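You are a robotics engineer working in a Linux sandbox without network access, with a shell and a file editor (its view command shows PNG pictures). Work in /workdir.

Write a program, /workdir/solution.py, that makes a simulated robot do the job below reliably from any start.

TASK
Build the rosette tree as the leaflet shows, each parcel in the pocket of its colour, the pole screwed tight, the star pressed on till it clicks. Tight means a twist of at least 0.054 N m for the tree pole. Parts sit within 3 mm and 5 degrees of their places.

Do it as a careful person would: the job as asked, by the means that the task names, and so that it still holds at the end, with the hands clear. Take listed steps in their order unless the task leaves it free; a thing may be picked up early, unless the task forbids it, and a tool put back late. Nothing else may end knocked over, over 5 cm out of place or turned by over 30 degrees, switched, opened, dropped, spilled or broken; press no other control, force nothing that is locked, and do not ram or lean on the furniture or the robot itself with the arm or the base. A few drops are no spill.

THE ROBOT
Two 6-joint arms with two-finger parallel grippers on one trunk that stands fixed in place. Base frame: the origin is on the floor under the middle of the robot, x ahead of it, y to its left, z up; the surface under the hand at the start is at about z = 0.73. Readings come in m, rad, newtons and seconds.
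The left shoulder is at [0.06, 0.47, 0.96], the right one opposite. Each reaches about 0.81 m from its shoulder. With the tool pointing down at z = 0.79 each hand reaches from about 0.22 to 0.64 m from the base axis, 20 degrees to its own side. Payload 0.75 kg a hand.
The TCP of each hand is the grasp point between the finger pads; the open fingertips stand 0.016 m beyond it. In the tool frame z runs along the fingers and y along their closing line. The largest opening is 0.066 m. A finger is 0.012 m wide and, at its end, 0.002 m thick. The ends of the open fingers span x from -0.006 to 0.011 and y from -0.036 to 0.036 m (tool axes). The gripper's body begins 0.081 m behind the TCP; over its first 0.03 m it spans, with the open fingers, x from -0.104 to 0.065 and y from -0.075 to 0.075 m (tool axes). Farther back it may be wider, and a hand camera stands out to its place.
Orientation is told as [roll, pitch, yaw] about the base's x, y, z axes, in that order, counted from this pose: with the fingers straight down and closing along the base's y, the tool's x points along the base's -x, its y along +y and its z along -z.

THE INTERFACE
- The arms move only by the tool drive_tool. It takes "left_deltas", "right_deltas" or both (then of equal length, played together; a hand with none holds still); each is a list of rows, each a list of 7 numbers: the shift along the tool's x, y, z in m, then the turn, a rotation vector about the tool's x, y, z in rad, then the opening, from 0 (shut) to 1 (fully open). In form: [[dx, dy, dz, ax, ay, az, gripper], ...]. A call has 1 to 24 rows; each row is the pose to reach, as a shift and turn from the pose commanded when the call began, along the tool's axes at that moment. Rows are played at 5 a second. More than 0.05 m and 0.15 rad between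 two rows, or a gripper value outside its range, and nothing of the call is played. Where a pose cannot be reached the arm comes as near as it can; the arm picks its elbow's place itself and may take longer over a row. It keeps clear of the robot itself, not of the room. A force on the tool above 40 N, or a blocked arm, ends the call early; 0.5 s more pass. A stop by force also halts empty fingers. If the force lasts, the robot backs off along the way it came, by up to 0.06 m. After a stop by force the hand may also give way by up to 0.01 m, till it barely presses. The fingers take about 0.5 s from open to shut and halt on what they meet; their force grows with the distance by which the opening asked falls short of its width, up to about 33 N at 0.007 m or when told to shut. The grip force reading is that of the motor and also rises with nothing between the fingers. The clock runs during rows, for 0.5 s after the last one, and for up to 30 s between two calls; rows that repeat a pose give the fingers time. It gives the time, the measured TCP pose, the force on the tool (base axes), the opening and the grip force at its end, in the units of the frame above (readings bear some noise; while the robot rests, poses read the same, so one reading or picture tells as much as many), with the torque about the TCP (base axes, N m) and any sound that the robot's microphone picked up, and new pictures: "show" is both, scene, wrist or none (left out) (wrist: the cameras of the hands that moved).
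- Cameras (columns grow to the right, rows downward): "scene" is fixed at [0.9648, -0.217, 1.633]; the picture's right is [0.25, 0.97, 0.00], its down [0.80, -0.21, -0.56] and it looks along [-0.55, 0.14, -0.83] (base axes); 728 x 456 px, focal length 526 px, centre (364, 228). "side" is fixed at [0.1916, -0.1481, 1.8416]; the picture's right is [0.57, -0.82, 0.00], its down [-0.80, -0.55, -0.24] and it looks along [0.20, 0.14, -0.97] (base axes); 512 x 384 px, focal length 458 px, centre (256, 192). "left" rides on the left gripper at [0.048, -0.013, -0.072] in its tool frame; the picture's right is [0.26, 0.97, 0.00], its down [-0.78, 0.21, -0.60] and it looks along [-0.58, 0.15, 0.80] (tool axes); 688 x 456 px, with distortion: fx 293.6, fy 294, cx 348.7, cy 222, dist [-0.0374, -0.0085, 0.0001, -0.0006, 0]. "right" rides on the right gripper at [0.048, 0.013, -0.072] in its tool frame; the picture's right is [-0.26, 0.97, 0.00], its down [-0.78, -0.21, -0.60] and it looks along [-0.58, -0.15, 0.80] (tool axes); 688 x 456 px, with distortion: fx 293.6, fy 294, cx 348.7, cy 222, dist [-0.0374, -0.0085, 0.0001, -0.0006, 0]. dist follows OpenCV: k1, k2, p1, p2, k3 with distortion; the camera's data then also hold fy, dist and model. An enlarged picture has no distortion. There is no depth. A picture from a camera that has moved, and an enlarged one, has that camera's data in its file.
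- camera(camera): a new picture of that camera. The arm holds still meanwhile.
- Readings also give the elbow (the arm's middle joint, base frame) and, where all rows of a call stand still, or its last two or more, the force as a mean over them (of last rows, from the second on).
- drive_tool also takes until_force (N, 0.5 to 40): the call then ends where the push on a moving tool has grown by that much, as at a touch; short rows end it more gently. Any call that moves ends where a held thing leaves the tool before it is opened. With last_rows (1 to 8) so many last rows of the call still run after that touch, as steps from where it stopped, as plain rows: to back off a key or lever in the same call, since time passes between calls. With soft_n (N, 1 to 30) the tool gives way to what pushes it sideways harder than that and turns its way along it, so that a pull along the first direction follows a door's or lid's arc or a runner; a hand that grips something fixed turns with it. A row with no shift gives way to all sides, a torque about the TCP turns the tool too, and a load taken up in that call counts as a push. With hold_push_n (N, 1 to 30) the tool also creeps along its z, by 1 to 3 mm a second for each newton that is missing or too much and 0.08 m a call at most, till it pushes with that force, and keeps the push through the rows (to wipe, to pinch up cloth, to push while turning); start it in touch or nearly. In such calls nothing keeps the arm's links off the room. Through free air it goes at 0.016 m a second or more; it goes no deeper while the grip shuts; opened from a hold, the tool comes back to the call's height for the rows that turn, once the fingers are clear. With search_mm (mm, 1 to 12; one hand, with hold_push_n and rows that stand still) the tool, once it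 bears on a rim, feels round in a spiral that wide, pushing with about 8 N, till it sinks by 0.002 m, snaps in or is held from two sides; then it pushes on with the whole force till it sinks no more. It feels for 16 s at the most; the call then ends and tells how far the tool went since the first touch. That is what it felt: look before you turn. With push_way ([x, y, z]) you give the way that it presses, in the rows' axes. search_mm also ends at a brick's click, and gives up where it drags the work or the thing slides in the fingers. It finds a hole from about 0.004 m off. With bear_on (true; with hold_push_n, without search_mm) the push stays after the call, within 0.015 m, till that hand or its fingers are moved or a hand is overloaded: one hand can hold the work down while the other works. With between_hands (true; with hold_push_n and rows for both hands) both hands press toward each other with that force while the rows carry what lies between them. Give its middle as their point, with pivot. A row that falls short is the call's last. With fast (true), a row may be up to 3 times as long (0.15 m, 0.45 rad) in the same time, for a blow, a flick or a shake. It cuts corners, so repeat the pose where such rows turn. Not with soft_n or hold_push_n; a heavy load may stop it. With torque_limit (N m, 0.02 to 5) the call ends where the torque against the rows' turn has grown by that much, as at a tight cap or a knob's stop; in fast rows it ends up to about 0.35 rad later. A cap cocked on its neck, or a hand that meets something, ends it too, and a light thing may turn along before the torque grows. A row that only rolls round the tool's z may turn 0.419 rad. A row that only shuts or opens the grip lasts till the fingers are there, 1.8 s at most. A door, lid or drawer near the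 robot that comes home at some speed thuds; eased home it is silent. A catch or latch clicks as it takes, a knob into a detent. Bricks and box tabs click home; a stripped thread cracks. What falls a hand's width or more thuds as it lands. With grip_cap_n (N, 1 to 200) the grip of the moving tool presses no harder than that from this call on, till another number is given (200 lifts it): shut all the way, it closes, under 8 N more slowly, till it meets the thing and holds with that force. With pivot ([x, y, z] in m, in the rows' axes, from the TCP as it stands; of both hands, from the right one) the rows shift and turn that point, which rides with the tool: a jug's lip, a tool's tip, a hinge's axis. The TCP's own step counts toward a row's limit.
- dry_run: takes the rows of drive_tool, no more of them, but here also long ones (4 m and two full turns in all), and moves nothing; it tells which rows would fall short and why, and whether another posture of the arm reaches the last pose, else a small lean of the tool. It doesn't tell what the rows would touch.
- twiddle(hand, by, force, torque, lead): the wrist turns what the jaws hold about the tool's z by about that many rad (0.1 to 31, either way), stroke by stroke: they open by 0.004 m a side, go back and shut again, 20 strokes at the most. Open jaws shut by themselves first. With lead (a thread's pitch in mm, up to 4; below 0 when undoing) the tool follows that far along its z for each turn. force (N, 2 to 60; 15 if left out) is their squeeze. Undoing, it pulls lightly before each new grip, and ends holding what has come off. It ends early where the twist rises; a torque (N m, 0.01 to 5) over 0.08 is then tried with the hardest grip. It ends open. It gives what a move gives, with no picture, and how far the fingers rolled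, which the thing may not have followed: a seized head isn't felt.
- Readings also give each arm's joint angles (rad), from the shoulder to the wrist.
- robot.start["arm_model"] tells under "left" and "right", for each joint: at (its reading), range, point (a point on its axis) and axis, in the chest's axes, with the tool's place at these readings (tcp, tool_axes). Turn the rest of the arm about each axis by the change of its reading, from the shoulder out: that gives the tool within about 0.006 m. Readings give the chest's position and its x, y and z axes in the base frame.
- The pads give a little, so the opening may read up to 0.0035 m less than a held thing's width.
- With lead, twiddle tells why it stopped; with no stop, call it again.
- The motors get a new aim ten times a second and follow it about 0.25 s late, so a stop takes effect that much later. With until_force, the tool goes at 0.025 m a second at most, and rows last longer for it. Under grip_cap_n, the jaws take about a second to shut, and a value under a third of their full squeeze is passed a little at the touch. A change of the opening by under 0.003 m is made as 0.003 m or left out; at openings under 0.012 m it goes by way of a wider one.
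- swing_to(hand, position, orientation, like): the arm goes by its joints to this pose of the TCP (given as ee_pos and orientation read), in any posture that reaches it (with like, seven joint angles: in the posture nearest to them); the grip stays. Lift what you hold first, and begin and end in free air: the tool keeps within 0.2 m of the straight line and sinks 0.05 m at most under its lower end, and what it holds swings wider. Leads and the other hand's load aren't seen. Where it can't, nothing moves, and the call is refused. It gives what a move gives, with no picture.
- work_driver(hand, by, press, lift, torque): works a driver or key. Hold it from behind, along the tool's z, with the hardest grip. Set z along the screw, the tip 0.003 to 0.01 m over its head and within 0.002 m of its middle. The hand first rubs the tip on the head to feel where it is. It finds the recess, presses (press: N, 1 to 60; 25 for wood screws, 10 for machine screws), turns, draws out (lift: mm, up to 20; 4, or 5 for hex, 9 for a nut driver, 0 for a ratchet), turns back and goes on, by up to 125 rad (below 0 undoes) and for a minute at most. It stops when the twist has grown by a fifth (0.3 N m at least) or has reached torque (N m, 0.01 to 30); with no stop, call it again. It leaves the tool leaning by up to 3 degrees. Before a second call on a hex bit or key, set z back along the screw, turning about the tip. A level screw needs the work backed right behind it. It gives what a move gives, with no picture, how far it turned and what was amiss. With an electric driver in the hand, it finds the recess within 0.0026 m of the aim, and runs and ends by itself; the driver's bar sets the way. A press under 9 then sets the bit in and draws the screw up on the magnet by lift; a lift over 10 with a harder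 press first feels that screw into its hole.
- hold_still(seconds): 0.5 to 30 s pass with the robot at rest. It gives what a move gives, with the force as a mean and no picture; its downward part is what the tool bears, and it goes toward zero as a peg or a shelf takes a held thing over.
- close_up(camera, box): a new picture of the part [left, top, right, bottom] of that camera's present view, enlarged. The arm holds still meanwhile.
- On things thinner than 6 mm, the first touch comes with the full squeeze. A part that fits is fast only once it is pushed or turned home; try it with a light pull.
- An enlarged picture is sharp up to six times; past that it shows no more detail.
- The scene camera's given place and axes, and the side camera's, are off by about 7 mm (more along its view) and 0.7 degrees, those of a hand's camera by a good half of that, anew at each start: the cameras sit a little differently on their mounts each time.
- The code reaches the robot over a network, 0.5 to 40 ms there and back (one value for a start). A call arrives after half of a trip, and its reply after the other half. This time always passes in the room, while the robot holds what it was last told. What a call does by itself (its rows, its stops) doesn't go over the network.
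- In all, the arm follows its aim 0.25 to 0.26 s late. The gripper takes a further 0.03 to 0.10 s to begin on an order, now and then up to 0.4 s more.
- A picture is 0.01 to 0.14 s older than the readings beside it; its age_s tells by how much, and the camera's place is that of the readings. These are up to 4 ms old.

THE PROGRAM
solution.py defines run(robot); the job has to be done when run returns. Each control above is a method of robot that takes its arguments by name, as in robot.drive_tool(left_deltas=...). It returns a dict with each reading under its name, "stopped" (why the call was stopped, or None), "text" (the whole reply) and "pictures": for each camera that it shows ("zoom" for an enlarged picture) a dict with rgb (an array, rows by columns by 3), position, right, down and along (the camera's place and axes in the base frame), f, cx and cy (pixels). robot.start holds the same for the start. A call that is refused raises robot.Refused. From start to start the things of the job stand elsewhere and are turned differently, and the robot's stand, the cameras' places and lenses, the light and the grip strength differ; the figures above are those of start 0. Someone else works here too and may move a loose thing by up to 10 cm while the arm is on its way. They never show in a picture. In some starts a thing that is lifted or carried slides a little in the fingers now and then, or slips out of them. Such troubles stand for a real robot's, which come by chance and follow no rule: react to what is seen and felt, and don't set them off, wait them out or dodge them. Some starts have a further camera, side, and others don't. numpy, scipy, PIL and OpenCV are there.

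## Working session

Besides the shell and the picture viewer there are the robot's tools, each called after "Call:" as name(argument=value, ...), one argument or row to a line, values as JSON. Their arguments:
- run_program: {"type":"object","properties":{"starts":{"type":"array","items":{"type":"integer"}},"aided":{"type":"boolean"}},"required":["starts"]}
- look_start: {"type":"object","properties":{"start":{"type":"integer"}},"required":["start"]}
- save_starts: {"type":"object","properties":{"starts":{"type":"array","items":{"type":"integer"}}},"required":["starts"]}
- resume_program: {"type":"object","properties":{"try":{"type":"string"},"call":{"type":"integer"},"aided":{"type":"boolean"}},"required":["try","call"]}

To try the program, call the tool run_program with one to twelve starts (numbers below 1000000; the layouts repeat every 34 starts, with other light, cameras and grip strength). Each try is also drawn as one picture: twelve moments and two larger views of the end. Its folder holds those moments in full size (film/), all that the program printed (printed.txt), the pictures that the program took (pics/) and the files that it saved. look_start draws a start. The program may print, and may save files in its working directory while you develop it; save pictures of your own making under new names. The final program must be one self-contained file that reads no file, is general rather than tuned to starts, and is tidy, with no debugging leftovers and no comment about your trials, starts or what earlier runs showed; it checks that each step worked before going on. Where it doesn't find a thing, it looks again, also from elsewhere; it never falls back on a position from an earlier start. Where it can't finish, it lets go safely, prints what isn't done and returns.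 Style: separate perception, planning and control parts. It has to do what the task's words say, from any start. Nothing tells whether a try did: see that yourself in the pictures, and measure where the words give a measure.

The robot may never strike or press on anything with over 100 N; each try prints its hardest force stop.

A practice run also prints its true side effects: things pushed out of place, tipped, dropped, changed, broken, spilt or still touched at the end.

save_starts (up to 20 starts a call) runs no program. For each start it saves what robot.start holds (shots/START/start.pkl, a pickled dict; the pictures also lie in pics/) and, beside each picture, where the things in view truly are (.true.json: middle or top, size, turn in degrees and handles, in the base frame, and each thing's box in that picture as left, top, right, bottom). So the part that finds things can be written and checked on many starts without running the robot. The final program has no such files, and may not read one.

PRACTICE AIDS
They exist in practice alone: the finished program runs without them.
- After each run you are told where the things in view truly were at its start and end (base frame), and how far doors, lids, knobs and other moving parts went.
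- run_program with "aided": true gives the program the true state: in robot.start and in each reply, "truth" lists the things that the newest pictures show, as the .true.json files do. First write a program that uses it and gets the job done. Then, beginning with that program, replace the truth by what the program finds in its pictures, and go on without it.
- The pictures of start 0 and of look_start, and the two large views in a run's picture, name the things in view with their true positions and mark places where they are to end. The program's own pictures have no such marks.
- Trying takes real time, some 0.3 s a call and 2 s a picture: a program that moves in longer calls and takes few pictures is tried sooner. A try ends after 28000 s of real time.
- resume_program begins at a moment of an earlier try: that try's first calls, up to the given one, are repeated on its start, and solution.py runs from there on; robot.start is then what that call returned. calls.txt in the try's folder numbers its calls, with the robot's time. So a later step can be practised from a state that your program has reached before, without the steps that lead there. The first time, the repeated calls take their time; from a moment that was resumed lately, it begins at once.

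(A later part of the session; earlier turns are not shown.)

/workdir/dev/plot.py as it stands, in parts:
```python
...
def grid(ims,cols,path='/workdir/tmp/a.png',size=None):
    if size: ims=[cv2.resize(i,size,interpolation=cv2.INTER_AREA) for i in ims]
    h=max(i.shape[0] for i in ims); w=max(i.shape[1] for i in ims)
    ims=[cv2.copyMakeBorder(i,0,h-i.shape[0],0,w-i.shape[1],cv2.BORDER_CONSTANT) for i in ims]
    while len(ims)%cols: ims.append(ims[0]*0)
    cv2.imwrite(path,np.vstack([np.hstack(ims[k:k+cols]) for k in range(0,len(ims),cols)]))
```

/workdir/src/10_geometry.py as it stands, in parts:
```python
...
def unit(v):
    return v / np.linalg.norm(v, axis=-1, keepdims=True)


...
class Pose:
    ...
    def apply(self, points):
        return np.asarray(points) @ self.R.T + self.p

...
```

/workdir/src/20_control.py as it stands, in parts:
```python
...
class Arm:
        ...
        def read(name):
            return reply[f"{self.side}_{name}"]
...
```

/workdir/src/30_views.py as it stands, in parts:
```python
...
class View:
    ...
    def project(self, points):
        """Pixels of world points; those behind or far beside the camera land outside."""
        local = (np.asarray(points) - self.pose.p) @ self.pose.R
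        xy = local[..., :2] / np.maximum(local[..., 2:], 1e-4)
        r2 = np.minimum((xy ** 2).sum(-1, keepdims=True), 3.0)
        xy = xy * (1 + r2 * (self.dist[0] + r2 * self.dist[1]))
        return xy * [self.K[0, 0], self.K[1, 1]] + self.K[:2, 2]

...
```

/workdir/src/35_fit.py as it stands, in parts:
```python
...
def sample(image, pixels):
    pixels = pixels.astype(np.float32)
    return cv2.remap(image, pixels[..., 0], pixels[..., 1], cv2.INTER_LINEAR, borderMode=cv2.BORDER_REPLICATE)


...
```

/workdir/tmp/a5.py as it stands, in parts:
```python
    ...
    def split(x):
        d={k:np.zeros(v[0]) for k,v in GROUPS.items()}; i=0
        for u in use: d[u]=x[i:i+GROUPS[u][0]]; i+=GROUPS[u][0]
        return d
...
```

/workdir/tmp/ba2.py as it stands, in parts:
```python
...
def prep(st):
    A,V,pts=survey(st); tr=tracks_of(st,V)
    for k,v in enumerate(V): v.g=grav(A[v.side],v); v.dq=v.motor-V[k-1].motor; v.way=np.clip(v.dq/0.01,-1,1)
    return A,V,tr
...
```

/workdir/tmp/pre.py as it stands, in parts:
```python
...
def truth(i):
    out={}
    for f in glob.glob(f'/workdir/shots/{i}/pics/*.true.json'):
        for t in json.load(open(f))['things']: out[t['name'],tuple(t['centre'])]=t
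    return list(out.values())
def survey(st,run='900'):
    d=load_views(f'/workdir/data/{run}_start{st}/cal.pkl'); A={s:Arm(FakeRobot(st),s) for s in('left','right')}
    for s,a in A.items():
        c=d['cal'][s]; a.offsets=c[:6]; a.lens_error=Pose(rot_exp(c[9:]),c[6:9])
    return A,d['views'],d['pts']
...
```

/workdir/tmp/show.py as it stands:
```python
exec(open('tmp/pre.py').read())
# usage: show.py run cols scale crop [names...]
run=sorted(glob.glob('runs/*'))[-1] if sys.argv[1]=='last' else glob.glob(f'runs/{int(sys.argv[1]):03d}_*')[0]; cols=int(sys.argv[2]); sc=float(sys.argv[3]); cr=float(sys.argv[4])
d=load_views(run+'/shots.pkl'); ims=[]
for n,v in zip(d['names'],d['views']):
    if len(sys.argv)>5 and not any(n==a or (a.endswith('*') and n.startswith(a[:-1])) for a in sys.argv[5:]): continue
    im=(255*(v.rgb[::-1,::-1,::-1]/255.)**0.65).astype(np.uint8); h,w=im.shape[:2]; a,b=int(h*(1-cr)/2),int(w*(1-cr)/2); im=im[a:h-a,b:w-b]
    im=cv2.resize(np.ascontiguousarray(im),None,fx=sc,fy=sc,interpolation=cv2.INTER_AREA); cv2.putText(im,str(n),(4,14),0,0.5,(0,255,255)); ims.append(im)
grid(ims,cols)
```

View /workdir/tmp/a.png

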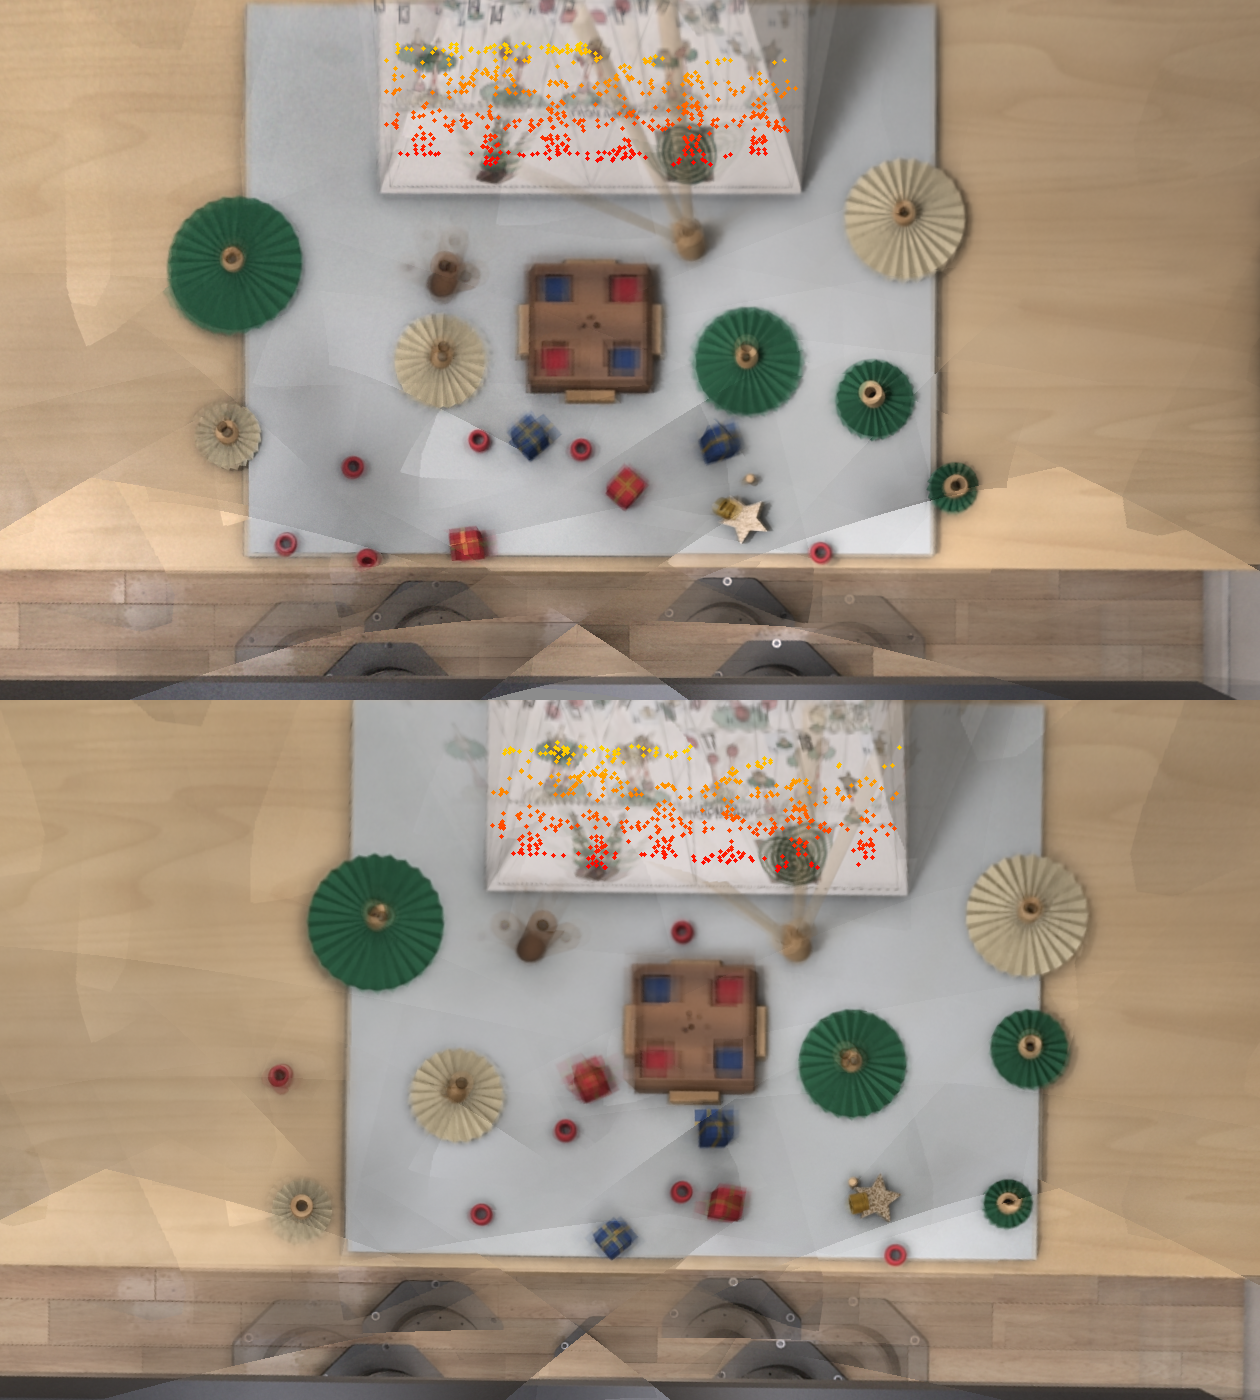

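```bash
cd /workdir && cat > src/40_map.py <<'P'
# =============================================================================================
# Perception: the table seen from above
# =============================================================================================

class TopView:
    """Many pictures merged into one map of the table, a millimetre to the pixel.

    Colours are logarithms, counted from those of the mat: `red` is red over green, `blue` blue
    over green and `light` the brightness. Things are sharp at the height that the map is made for.
    """

    CORNER, SHAPE, COARSE = np.array([0.14, -0.70]), (720, 1280), 8

    def __init__(self, views, height):
        rows, columns = (np.arange(0, n, self.COARSE) + (self.COARSE - 1) / 2 for n in self.SHAPE)
        xy = self.place(np.stack(np.meshgrid(rows, columns, indexing="ij"), -1))
        points = np.concatenate([xy, np.full(xy.shape[:2] + (1,), height)], -1)
        colours, self.weight = np.zeros(self.SHAPE + (3,), np.float32), np.zeros(self.SHAPE, np.float32)
        for view in views:
            rays = points - view.pose.p
            distance = np.linalg.norm(rays, axis=2)
            pixels = self.fine(view.project(points))
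            weight = sample(view.clear, pixels) * self.fine((rays[..., 2] / distance) ** 6 / distance ** 3)
            colours += sample(view.logarithm, pixels) * weight[..., None]
            self.weight += weight
        colours /= self.weight[..., None] + 1e-6
        self.light, self.red, self.blue = colours.mean(2), *(colours[..., k] - colours[..., 1] for k in (0, 2))

    def fine(self, grid):
        return cv2.resize(grid.astype(np.float32), self.SHAPE[::-1])

    @classmethod
    def place(cls, cell):
        return cls.CORNER + np.asarray(cell) / 1000

    @classmethod
    def cell(cls, place):
        return (np.asarray(place)[..., :2] - cls.CORNER) * 1000
P
cat > tmp/t.py <<'P'
exec(open('tmp/pre.py').read())
import time
def prepare(V):
    C=np.random.default_rng(0).uniform([0.35,-0.25,0.739],[0.6,0.1,0.739],(3000,3)); bal={}
    for v in V:
        m=np.ones(v.size[::-1],np.uint8); m[[0,-1]]=0; m[:,[0,-1]]=0
        for solid,pose in v.screens:
            for q in v.project(pose.apply(solid.quads)): cv2.fillConvexPoly(m,np.clip(q,-3000,3000).astype(np.int32),0)
        v.clear=np.clip((cv2.distanceTransform(m,cv2.DIST_L2,3)-10)/40,0,1)**2; v.logarithm=np.log(v.rgb.astype(np.float32)+6)
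    for s in('left','right'):
        L=[]
        for v in V:
            if v.side==s:
                px=v.project(C)[None]; L.append(sample(v.logarithm,px)[sample(v.clear,px)>0.5])
        L=np.concatenate(L); bal[s]=np.median(L-L[:,1:2],0)
    for v in V: v.logarithm-=bal[v.side]; v.logarithm-=np.percentile(v.logarithm[::4,::4].mean(2)[v.clear[::4,::4]>0],70)
for st in (0,2,3,7,15,16,17,18):
    A,V,pts=survey(st); t=time.time(); prepare(V); M=TopView(V,0.748); M2=TopView(V,0.761); t=time.time()-t; out={}
    for T in truth(st):
        n=T['name'].split(); c=M.cell(T['centre']); I,J=np.ogrid[:720,:1280]; r=np.hypot(I-c[0],J-c[1])
        k,m,MM=(n[1],(r>16)&(r<24),M) if n[-1]=='rosette' else ('bead',(r>7)&(r<9),M) if n[-1]=='bead' else (n[0],r<9,M2) if n[-1]=='parcel' else ('trunk',r<8,M2)
        out.setdefault(k,[]).append([np.median(x[m]) for x in(MM.red,MM.blue,MM.light)])
    out['table']=[[np.median(x[300:400,1200:1230]) for x in(M.red,M.blue,M.light)]]
    print(st,'%.1f'%t,*['%s %.2f %.2f %.1f |'%(k,*np.median(x,0)) for k,x in sorted(out.items())])
P
python3 tmp/t.py
```

```text
0 2.6 bead 0.89 0.08 -0.9 | blue 0.10 -0.09 -0.6 | cream 0.09 -0.19 -0.2 | green -0.66 -0.32 -1.2 | red 0.63 -0.42 -0.7 | table 0.15 -0.21 -0.1 | trunk 0.32 -0.29 -0.9 |
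2 2.5 bead 0.81 0.08 -0.7 | blue 0.11 -0.11 -0.7 | cream 0.09 -0.20 -0.3 | green -0.65 -0.32 -1.2 | red 0.49 -0.50 -0.4 | table 0.15 -0.21 -0.1 | trunk 0.31 -0.29 -0.9 |
3 2.4 bead 0.88 0.09 -0.9 | blue 0.09 -0.13 -0.9 | cream 0.10 -0.20 -0.3 | green -0.64 -0.30 -1.2 | red 0.61 -0.42 -0.7 | table 0.15 -0.20 -0.1 | trunk 0.31 -0.27 -0.9 |
7 2.2 bead 0.94 0.07 -0.8 | blue 0.09 -0.17 -0.4 | cream 0.10 -0.21 -0.3 | green -0.65 -0.33 -1.2 | red 0.67 -0.41 -0.7 | table 0.16 -0.23 -0.1 | trunk 0.31 -0.28 -1.0 |
15 2.3 bead 0.71 0.07 -0.9 | blue 0.07 -0.11 -0.6 | cream 0.10 -0.20 -0.3 | green -0.64 -0.32 -1.2 | red 0.59 -0.44 -0.5 | table 0.15 -0.20 -0.1 | trunk 0.31 -0.26 -1.0 |
16 2.0 bead 0.51 -0.09 -0.7 | blue -0.01 0.17 -0.8 | cream 0.09 -0.20 -0.3 | green -0.65 -0.31 -1.2 | red 0.66 -0.20 -0.6 | table 0.15 -0.21 -0.0 | trunk 0.30 -0.26 -1.0 |
17 2.3 bead 0.63 0.04 -0.8 | blue 0.03 -0.02 -0.8 | cream 0.10 -0.20 -0.3 | green -0.63 -0.32 -1.2 | red 0.76 -0.31 -0.8 | table 0.15 -0.22 -0.0 | trunk 0.30 -0.27 -1.0 |
18 2.1 bead 0.23 0.03 -0.4 | blue 0.03 0.03 -0.6 | cream 0.10 -0.19 -0.2 | green -0.62 -0.32 -1.1 | red 0.66 -0.16 -0.7 | table 0.15 -0.20 -0.0 | trunk 0.30 -0.26 -0.8 |
```

```bash
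cd /workdir && python3 - <<'P'
s=open('tmp/t.py').read()
open('tmp/prep.py','w').write(s[:s.index('for st in (0,2')])
P
cat > tmp/t.py <<'P'
exec(open('tmp/prep.py').read())
ims=[]
for st in (0,2,3,7,15,16,17,18):
    A,V,pts=survey(st); prepare(V); M=TopView(V,0.749); M2=TopView(V,0.763)
    g=cv2.GaussianBlur(((M.blue<-0.55)&(M.red<0.4)&(M.red>0)).astype(np.float32),(0,0),4); g[300:]=0; c=np.unravel_index(g.argmax(),g.shape)
    def rgb(M): 
        G=M.light-(M.red+M.blue)/3; return np.clip(np.exp(np.dstack([G+M.blue,G,G+M.red]))*190,0,255).astype(np.uint8)
    sl=np.s_[c[0]-50:c[0]+50,c[1]-50:c[1]+50]; ims.append(cv2.resize(rgb(M)[sl][::-1,::-1],None,fx=3.5,fy=3.5,interpolation=cv2.INTER_CUBIC))
    print(st,M.place(c),g.max().round(2),M.red[c].round(2),M.blue[c].round(2),M.light[c].round(2),'blue',np.median(np.c_[M2.red[M2.blue>0.3],M2.blue[M2.blue>0.3],M2.light[M2.blue>0.3]],0).round(2))
    L=pts[(pts[:,2]>0.79)&(pts[:,0]>0.55)]; rng=np.random.default_rng(0); best=None
    for k in range(200):
        a,b,d=L[rng.choice(len(L),3,replace=False)]; n=unit(np.cross(b-a,d-a)); ok=np.abs((L-a)@n)<0.002
        if best is None or ok.sum()>best.sum(): best=ok
    Q=L[best]; n=np.linalg.svd(Q-Q.mean(0))[2][2]; n*=np.sign(n[2]); print('   leaf',best.sum(),len(L),n.round(3),'foot x',(Q.mean(0)[0]+(Q.mean(0)[2]-0.739)*n[2]/n[0]).round(3),Q.min(0).round(3),Q.max(0).round(3))
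grid(ims,4)
P
python3 tmp/t.py
```

```text
0 [ 0.328 -0.024] 0.25 0.36 -0.7 -0.68 blue [-0.25  0.46 -1.02]
   leaf 743 752 [-0.862 -0.001  0.507] foot x 0.662 [ 0.691 -0.26   0.79 ] [0.813 0.144 0.996]
2 [ 0.412 -0.176] 0.91 0.28 -0.98 -0.86 blue [-0.23  0.44 -1.16]
   leaf 721 731 [-0.862 -0.003  0.507] foot x 0.658 [ 0.689 -0.215  0.792] [0.81  0.196 0.997]
3 [ 0.342 -0.148] 0.75 0.27 -0.81 -0.76 blue [-0.28  0.46 -1.16]
   leaf 635 645 [-0.864  0.001  0.503] foot x 0.655 [ 0.685 -0.215  0.791] [0.807 0.194 1.   ]
7 [ 0.308 -0.271] 0.92 0.26 -0.9 -0.6 blue [-0.24  0.46 -1.14]
   leaf 651 664 [-0.865 -0.001  0.502] foot x 0.658 [ 0.687 -0.411  0.79 ] [ 0.81  -0.005  1.002]
15 [ 0.412 -0.228] 0.87 0.25 -0.88 -0.58 blue [-0.29  0.49 -1.18]
   leaf 651 658 [-0.868 -0.002  0.497] foot x 0.649 [ 0.679 -0.265  0.792] [0.803 0.144 1.007]
16 [ 0.307 -0.029] 0.32 0.29 -0.71 -0.55 blue [-0.27  0.47 -1.1 ]
   leaf 844 852 [-0.864  0.006  0.504] foot x 0.615 [ 0.644 -0.265  0.791] [0.765 0.145 0.998]
17 [ 0.346 -0.28 ] 0.95 0.27 -0.93 -0.83 blue [-0.28  0.47 -1.13]
   leaf 595 608 [-0.869  0.011  0.495] foot x 0.652 [ 0.679 -0.317  0.792] [0.807 0.087 1.007]
18 [0.377 0.04 ] 0.19 0.32 -0.72 -0.57 blue [-0.2   0.46 -0.89]
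   leaf 660 671 [-0.863  0.009  0.506] foot x 0.703 [ 0.734 -0.175  0.791] [0.854 0.238 0.998]
```

View /workdir/tmp/a.png

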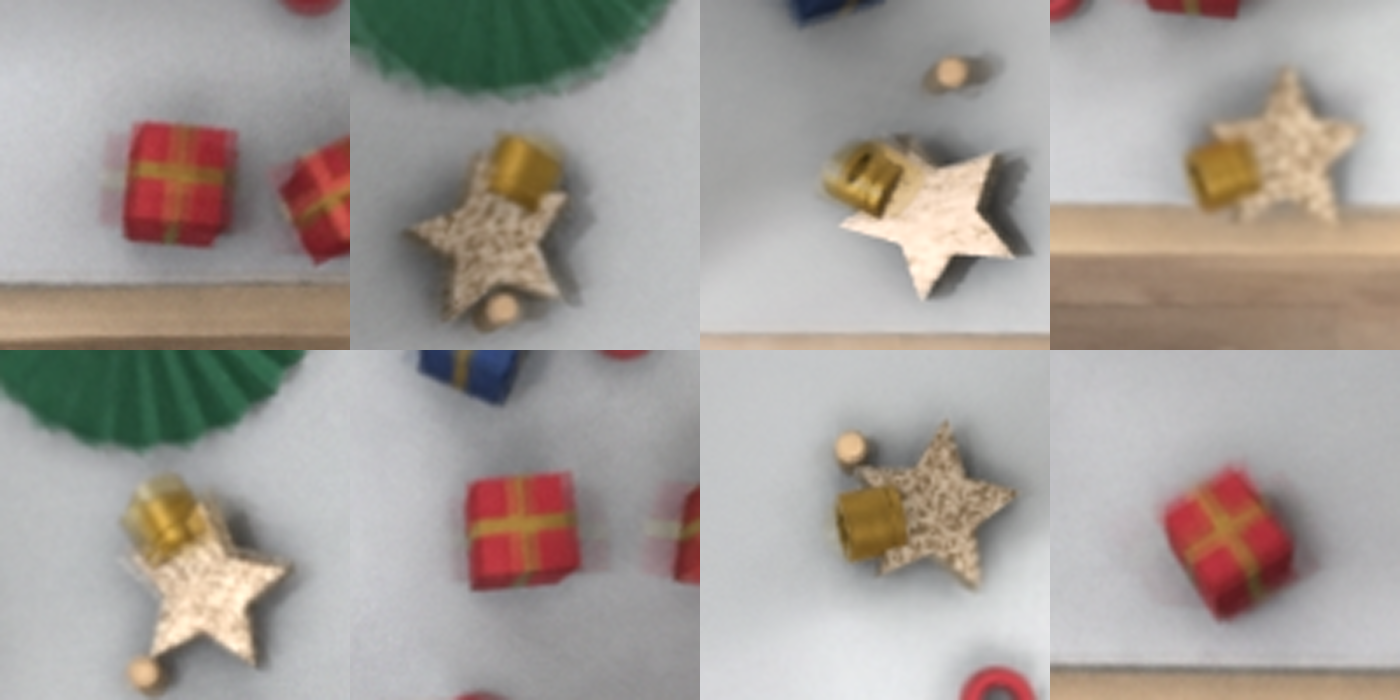

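```bash
cd /workdir && grep -h -E "grip|held|moved|_pre|^w " runs/01[6-9]_start5/printed.txt runs/02[01]_start5/printed.txt | head -40; python3 tmp/show.py 19 3 0.65 1
```

```text
trunk_pre [568.3  -4.  787.6] [0.2 0. ] 0.63
grip res [-1. 54.  2.  5. -6. -5.] q [-0.65  1.03  1.09 -1.18  0.38  1.44] w 0.0251 F [ 8.5 -6.2 -4.7] 13.5 []
trunk_held [568.7  -3.  847.2] [ 2.3 -0.4] 0.9
moved in hand [1.3 0.9 0.9]
giant_pre [536.  195.8 762.3] [-0.3  0.2] 0.65
grip res [ 2.  6.  8.  6. -2.  1.] q [-0.37  0.73  1.86 -2.16  0.51  2.57] w 0.0172 F [-3.5  1.9  5.6] 11.5 []
giant_held [535.9 198.3 820.9] [ 0.1 -1.7] 0.69
moved in hand [ 0.5 -0.1  0.5]
w 0.023 [(0.0234, 0.1), (0.0234, 0.1)]
w 0.022 [(0.0224, 0.0), (0.0224, 0.1)]
    l.grip(w,rows=4); out.append((l.width,l.reply['left_grasp_force']))
  File "solution.py", line 452, in grip
<run_path>.Trouble: the left arm was stopped: stopped in row 4 (left hand): the held thing left the tool; the commanded pose is now the measured one
grip 0.0205 1.1
w 0.0205
giant_held [533.9 198.4 821.1] [-0.3  0.3] 0.65
moved in hand [-0.5  1.8  0.6]
bead_pre [369.   91.1 748.4] [0.1 0.3] 0.92
grip 0.0205 7.5
w 0.0201
bead_held [368.9  95.  806.2] [-0.5 -0.9] 0.8
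moved in hand [ 1.3  2.  -0. ]Traceback (most recent call last):
  File "/workdir/tmp/show.py", line 4, in <module>
    d=load_views(run+'/shots.pkl'); ims=[]
  File "<string>", line 24, in load_views
FileNotFoundError: [Errno 2] No such file or directory: 'runs/019_start5/shots.pkl'
```

View /workdir/tmp/a.png

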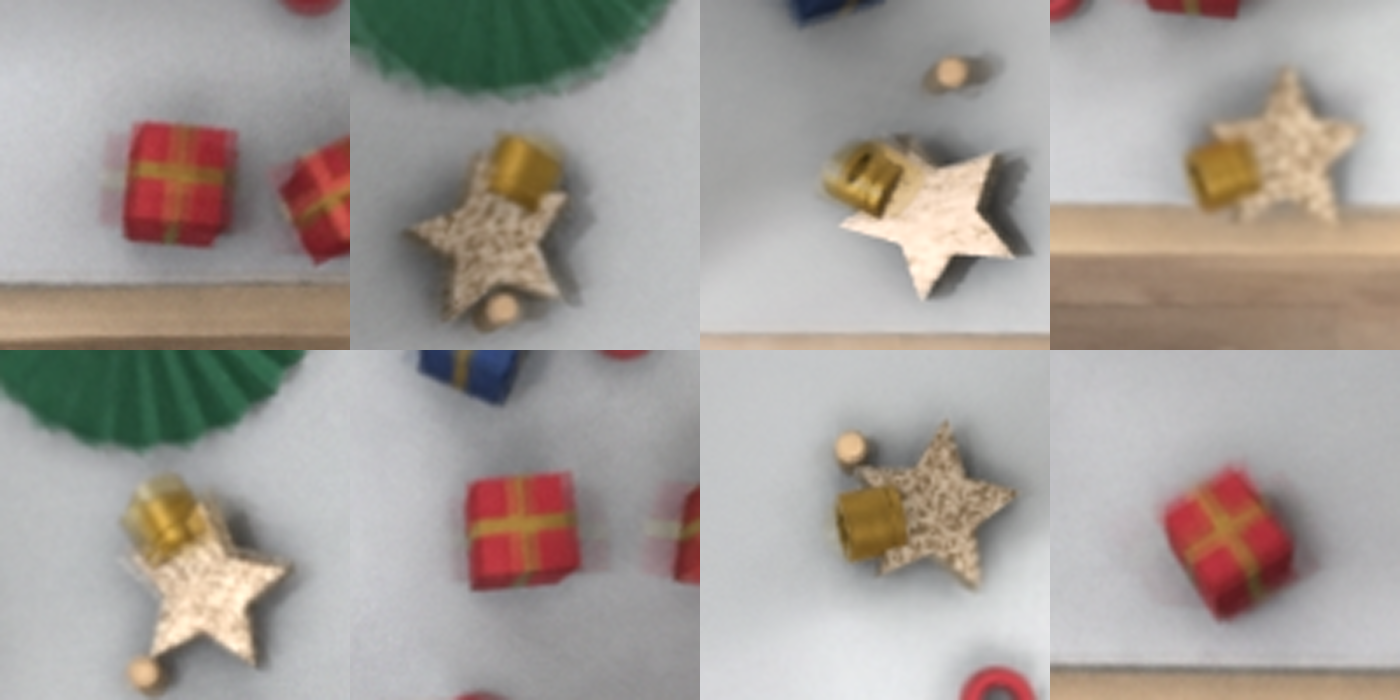

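```bash
cd /workdir && ls . src dev tmp data && wc -l src/* && cat src/00_header.py src/10_geometry.py
```

```text
.:
__pycache__
data
dev
pics
runs
shots
solution.py
src
start0
tmp

data:
900_start0
900_start15
900_start16
900_start17
900_start18
900_start2
900_start3
900_start7

dev:
ba0.py
base0.py
build.sh
devtools.py
e1.py
e10.py
e11.py
e12.py
e13.py
e14.py
e15.py
e16.py
e17.py
e2.py
e3.py
e4.py
e5.py
e6.py
e7.py
e8.py
e9.py
ik0.py
kin0.py
plot.py
s1.py
s2.py
x5.py

src:
00_header.py
10_geometry.py
15_shapes.py
20_control.py
30_views.py
35_fit.py
40_map.py

tmp:
a.png
a1.py
a2.py
a3.py
a4.py
a5.py
a6.py
a7.py
b.png
ba2.py
big0.pkl
big5.pkl
big8.pkl
c.png
cal5.txt
cal_004_start0.pkl
cal_004_start5.pkl
cal_004_start8.pkl
cov.py
d.png
dev031.pkl
m0.png
m12.png
m18.png
m6.png
mk_tracks.py
o0.png
o10.png
ortho.py
pre.py
prep.py
show.py
t.py
t1.py
t2.py
t3.py
tr_004_start0.pkl
tr_004_start5.pkl
tr_004_start8.pkl
trk0.pkl
trk031.pkl
trk15.pkl
trk16.pkl
trk17.pkl
trk18.pkl
trk2.pkl
trk3.pkl
trk7.pkl
   13 src/00_header.py
  143 src/10_geometry.py
  128 src/15_shapes.py
  180 src/20_control.py
  141 src/30_views.py
  115 src/35_fit.py
   38 src/40_map.py
  758 total
"""Builds the rosette tree: parcels, pole, trunk, rosettes with beads between them, and the star."""

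import itertools
import math

import cv2
import numpy as np
from scipy.spatial.transform import Rotation

FULL_OPENING = 0.066
TABLE, MAT = 0.730, 0.739


# =============================================================================================
# Geometry and kinematics
# =============================================================================================

UP = np.array([0.0, 0.0, 1.0])
TOOL_DOWN = np.diag([-1.0, 1.0, -1.0])


def unit(v):
    return v / np.linalg.norm(v, axis=-1, keepdims=True)


def wrap(angle, period=2 * np.pi):
    return (angle + period / 2) % period - period / 2


def rot_z(a):
    c, s = math.cos(a), math.sin(a)
    return np.array([[c, -s, 0.0], [s, c, 0.0], [0.0, 0.0, 1.0]])


def rot_y(a):
    c, s = math.cos(a), math.sin(a)
    return np.array([[c, 0.0, s], [0.0, 1.0, 0.0], [-s, 0.0, c]])


def rot_exp(vector):
    return cv2.Rodrigues(np.asarray(vector, float))[0]


def rot_log(matrix):
    return Rotation.from_matrix(matrix).as_rotvec()


def rot_between(a, b):
    """The smallest rotation that takes the unit vector a to b."""
    axis = np.cross(a, b)
    sine = np.linalg.norm(axis)
    return np.eye(3) if sine < 1e-9 else rot_exp(axis / sine * math.atan2(sine, a @ b))


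def angle_between(a, b):
    return math.atan2(np.linalg.norm(np.cross(a, b)), a @ b)


def level(heading):
    return np.array([math.cos(heading), math.sin(heading), 0.0])


def tool_axes(heading, lean):
    """Tool axes with a level closing line, the fingers leaning from straight down to `heading`."""
    return rot_z(heading) @ rot_y(-lean) @ TOOL_DOWN


class Pose:
    """A rigid transform with the rotation R and the position p."""

    def __init__(self, R=None, p=(0.0, 0.0, 0.0)):
        self.R = np.eye(3) if R is None else R
        self.p = np.array(p, float)

    def __matmul__(self, other):
        return Pose(self.R @ other.R, self.R @ other.p + self.p)

    def inverse(self):
        return Pose(self.R.T, -self.R.T @ self.p)

    def apply(self, points):
        return np.asarray(points) @ self.R.T + self.p

    def shifted(self, shift):
        return Pose(self.R, self.p + shift)

    def turned(self, rotation, centre):
        return Pose(rotation @ self.R, rotation @ (self.p - centre) + centre)

    def gap(self, other):
        """Distance and angle to another pose."""
        cosine = (np.sum(self.R * other.R) - 1) / 2
        return np.linalg.norm(self.p - other.p), math.acos(min(1.0, max(-1.0, cosine)))

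    def towards(self, other, part):
        turn = rot_exp(part * rot_log(self.R.T @ other.R))
        return Pose(self.R @ turn, self.p + part * (other.p - self.p))


class Linkage:
    """One arm's kinematics. Joints: waist, shoulder, elbow, forearm roll, wrist pitch, roll."""

    JOINTS = [0, 1, 3, 4, 5, 6]

    def __init__(self, model, chest):
        points = np.array(model["point"])[self.JOINTS]
        axes = np.array(model["axis"])[self.JOINTS]
        forearm, hand = points[4] - points[2], np.array(model["tcp"]) - points[4]
        self.signs = np.sign([axes[0, 2], 1, 1, axes[3] @ forearm, 1, axes[5] @ hand])
        at = self.from_readings(model["at"])
        self.shoulder = points[1] + np.round(chest, 2)
        self.upper = (rot_z(at[0]) @ rot_y(at[1])).T @ (points[2] - points[1]) * [1, 0, 1]
        self.forearm, self.hand = np.linalg.norm(forearm), np.linalg.norm(hand)
        self.limits = np.sort(np.array(model["range"])[self.JOINTS] * self.signs[:, None])

    def from_readings(self, angles):
        return np.array(angles)[self.JOINTS] * self.signs

    def to_readings(self, q):
        return np.insert(q * self.signs, 2, 0.0).tolist()

    def chain(self, q):
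        """Elbow, wrist, tool pose and the joints' axes."""
        waist = rot_z(q[0])
        fore = waist @ rot_y(q[1] + q[2])
        rolled = fore @ rot_z(q[3])
        R = rolled @ rot_y(q[4]) @ rot_z(q[5])
        elbow = self.shoulder + waist @ rot_y(q[1]) @ self.upper
        wrist = elbow + self.forearm * fore[:, 2]
        axes = np.array([UP, waist[:, 1], waist[:, 1], fore[:, 2], rolled[:, 1], R[:, 2]])
        return elbow, wrist, Pose(R, wrist + self.hand * R[:, 2]), axes

    def forward(self, q):
        return self.chain(q)[2]

    def jacobian(self, q):
        elbow, wrist, tool, axes = self.chain(q)
        origins = np.array([self.shoulder, self.shoulder, elbow, wrist, wrist, wrist])
        return np.vstack([np.cross(axes, tool.p - origins).T, axes.T])

    def inverse(self, pose, near=None):
        """Joint angles for a pose, with the wrist posture nearest to `near`; None if too far."""
        x, y, z = pose.p - self.hand * pose.R[:, 2] - self.shoulder
        upper, crook = math.hypot(self.upper[0], self.upper[2]), math.atan2(*self.upper[::2])
        cosine = (x * x + y * y + z * z - upper ** 2 - self.forearm ** 2) / (2 * upper * self.forearm)
        if abs(cosine) >= 1:
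            return None
        bend = math.acos(cosine)
        rise = math.atan2(self.forearm * math.sin(bend), upper + self.forearm * cosine)
        arm = [math.atan2(y, x), math.atan2(math.hypot(x, y), z) - rise - crook, bend + crook]
        rest = (rot_z(arm[0]) @ rot_y(arm[1] + arm[2])).T @ pose.R
        roll, pitch = math.atan2(rest[1, 2], rest[0, 2]), math.acos(min(1.0, max(-1.0, rest[2, 2])))
        if abs(wrap(roll - (0.0 if near is None else near[3]))) > np.pi / 2:
            roll, pitch = wrap(roll + np.pi), -pitch
        last = (rot_z(roll) @ rot_y(pitch)).T @ rest
        return np.array(arm + [roll, pitch, math.atan2(last[1, 0], last[0, 0])])
```

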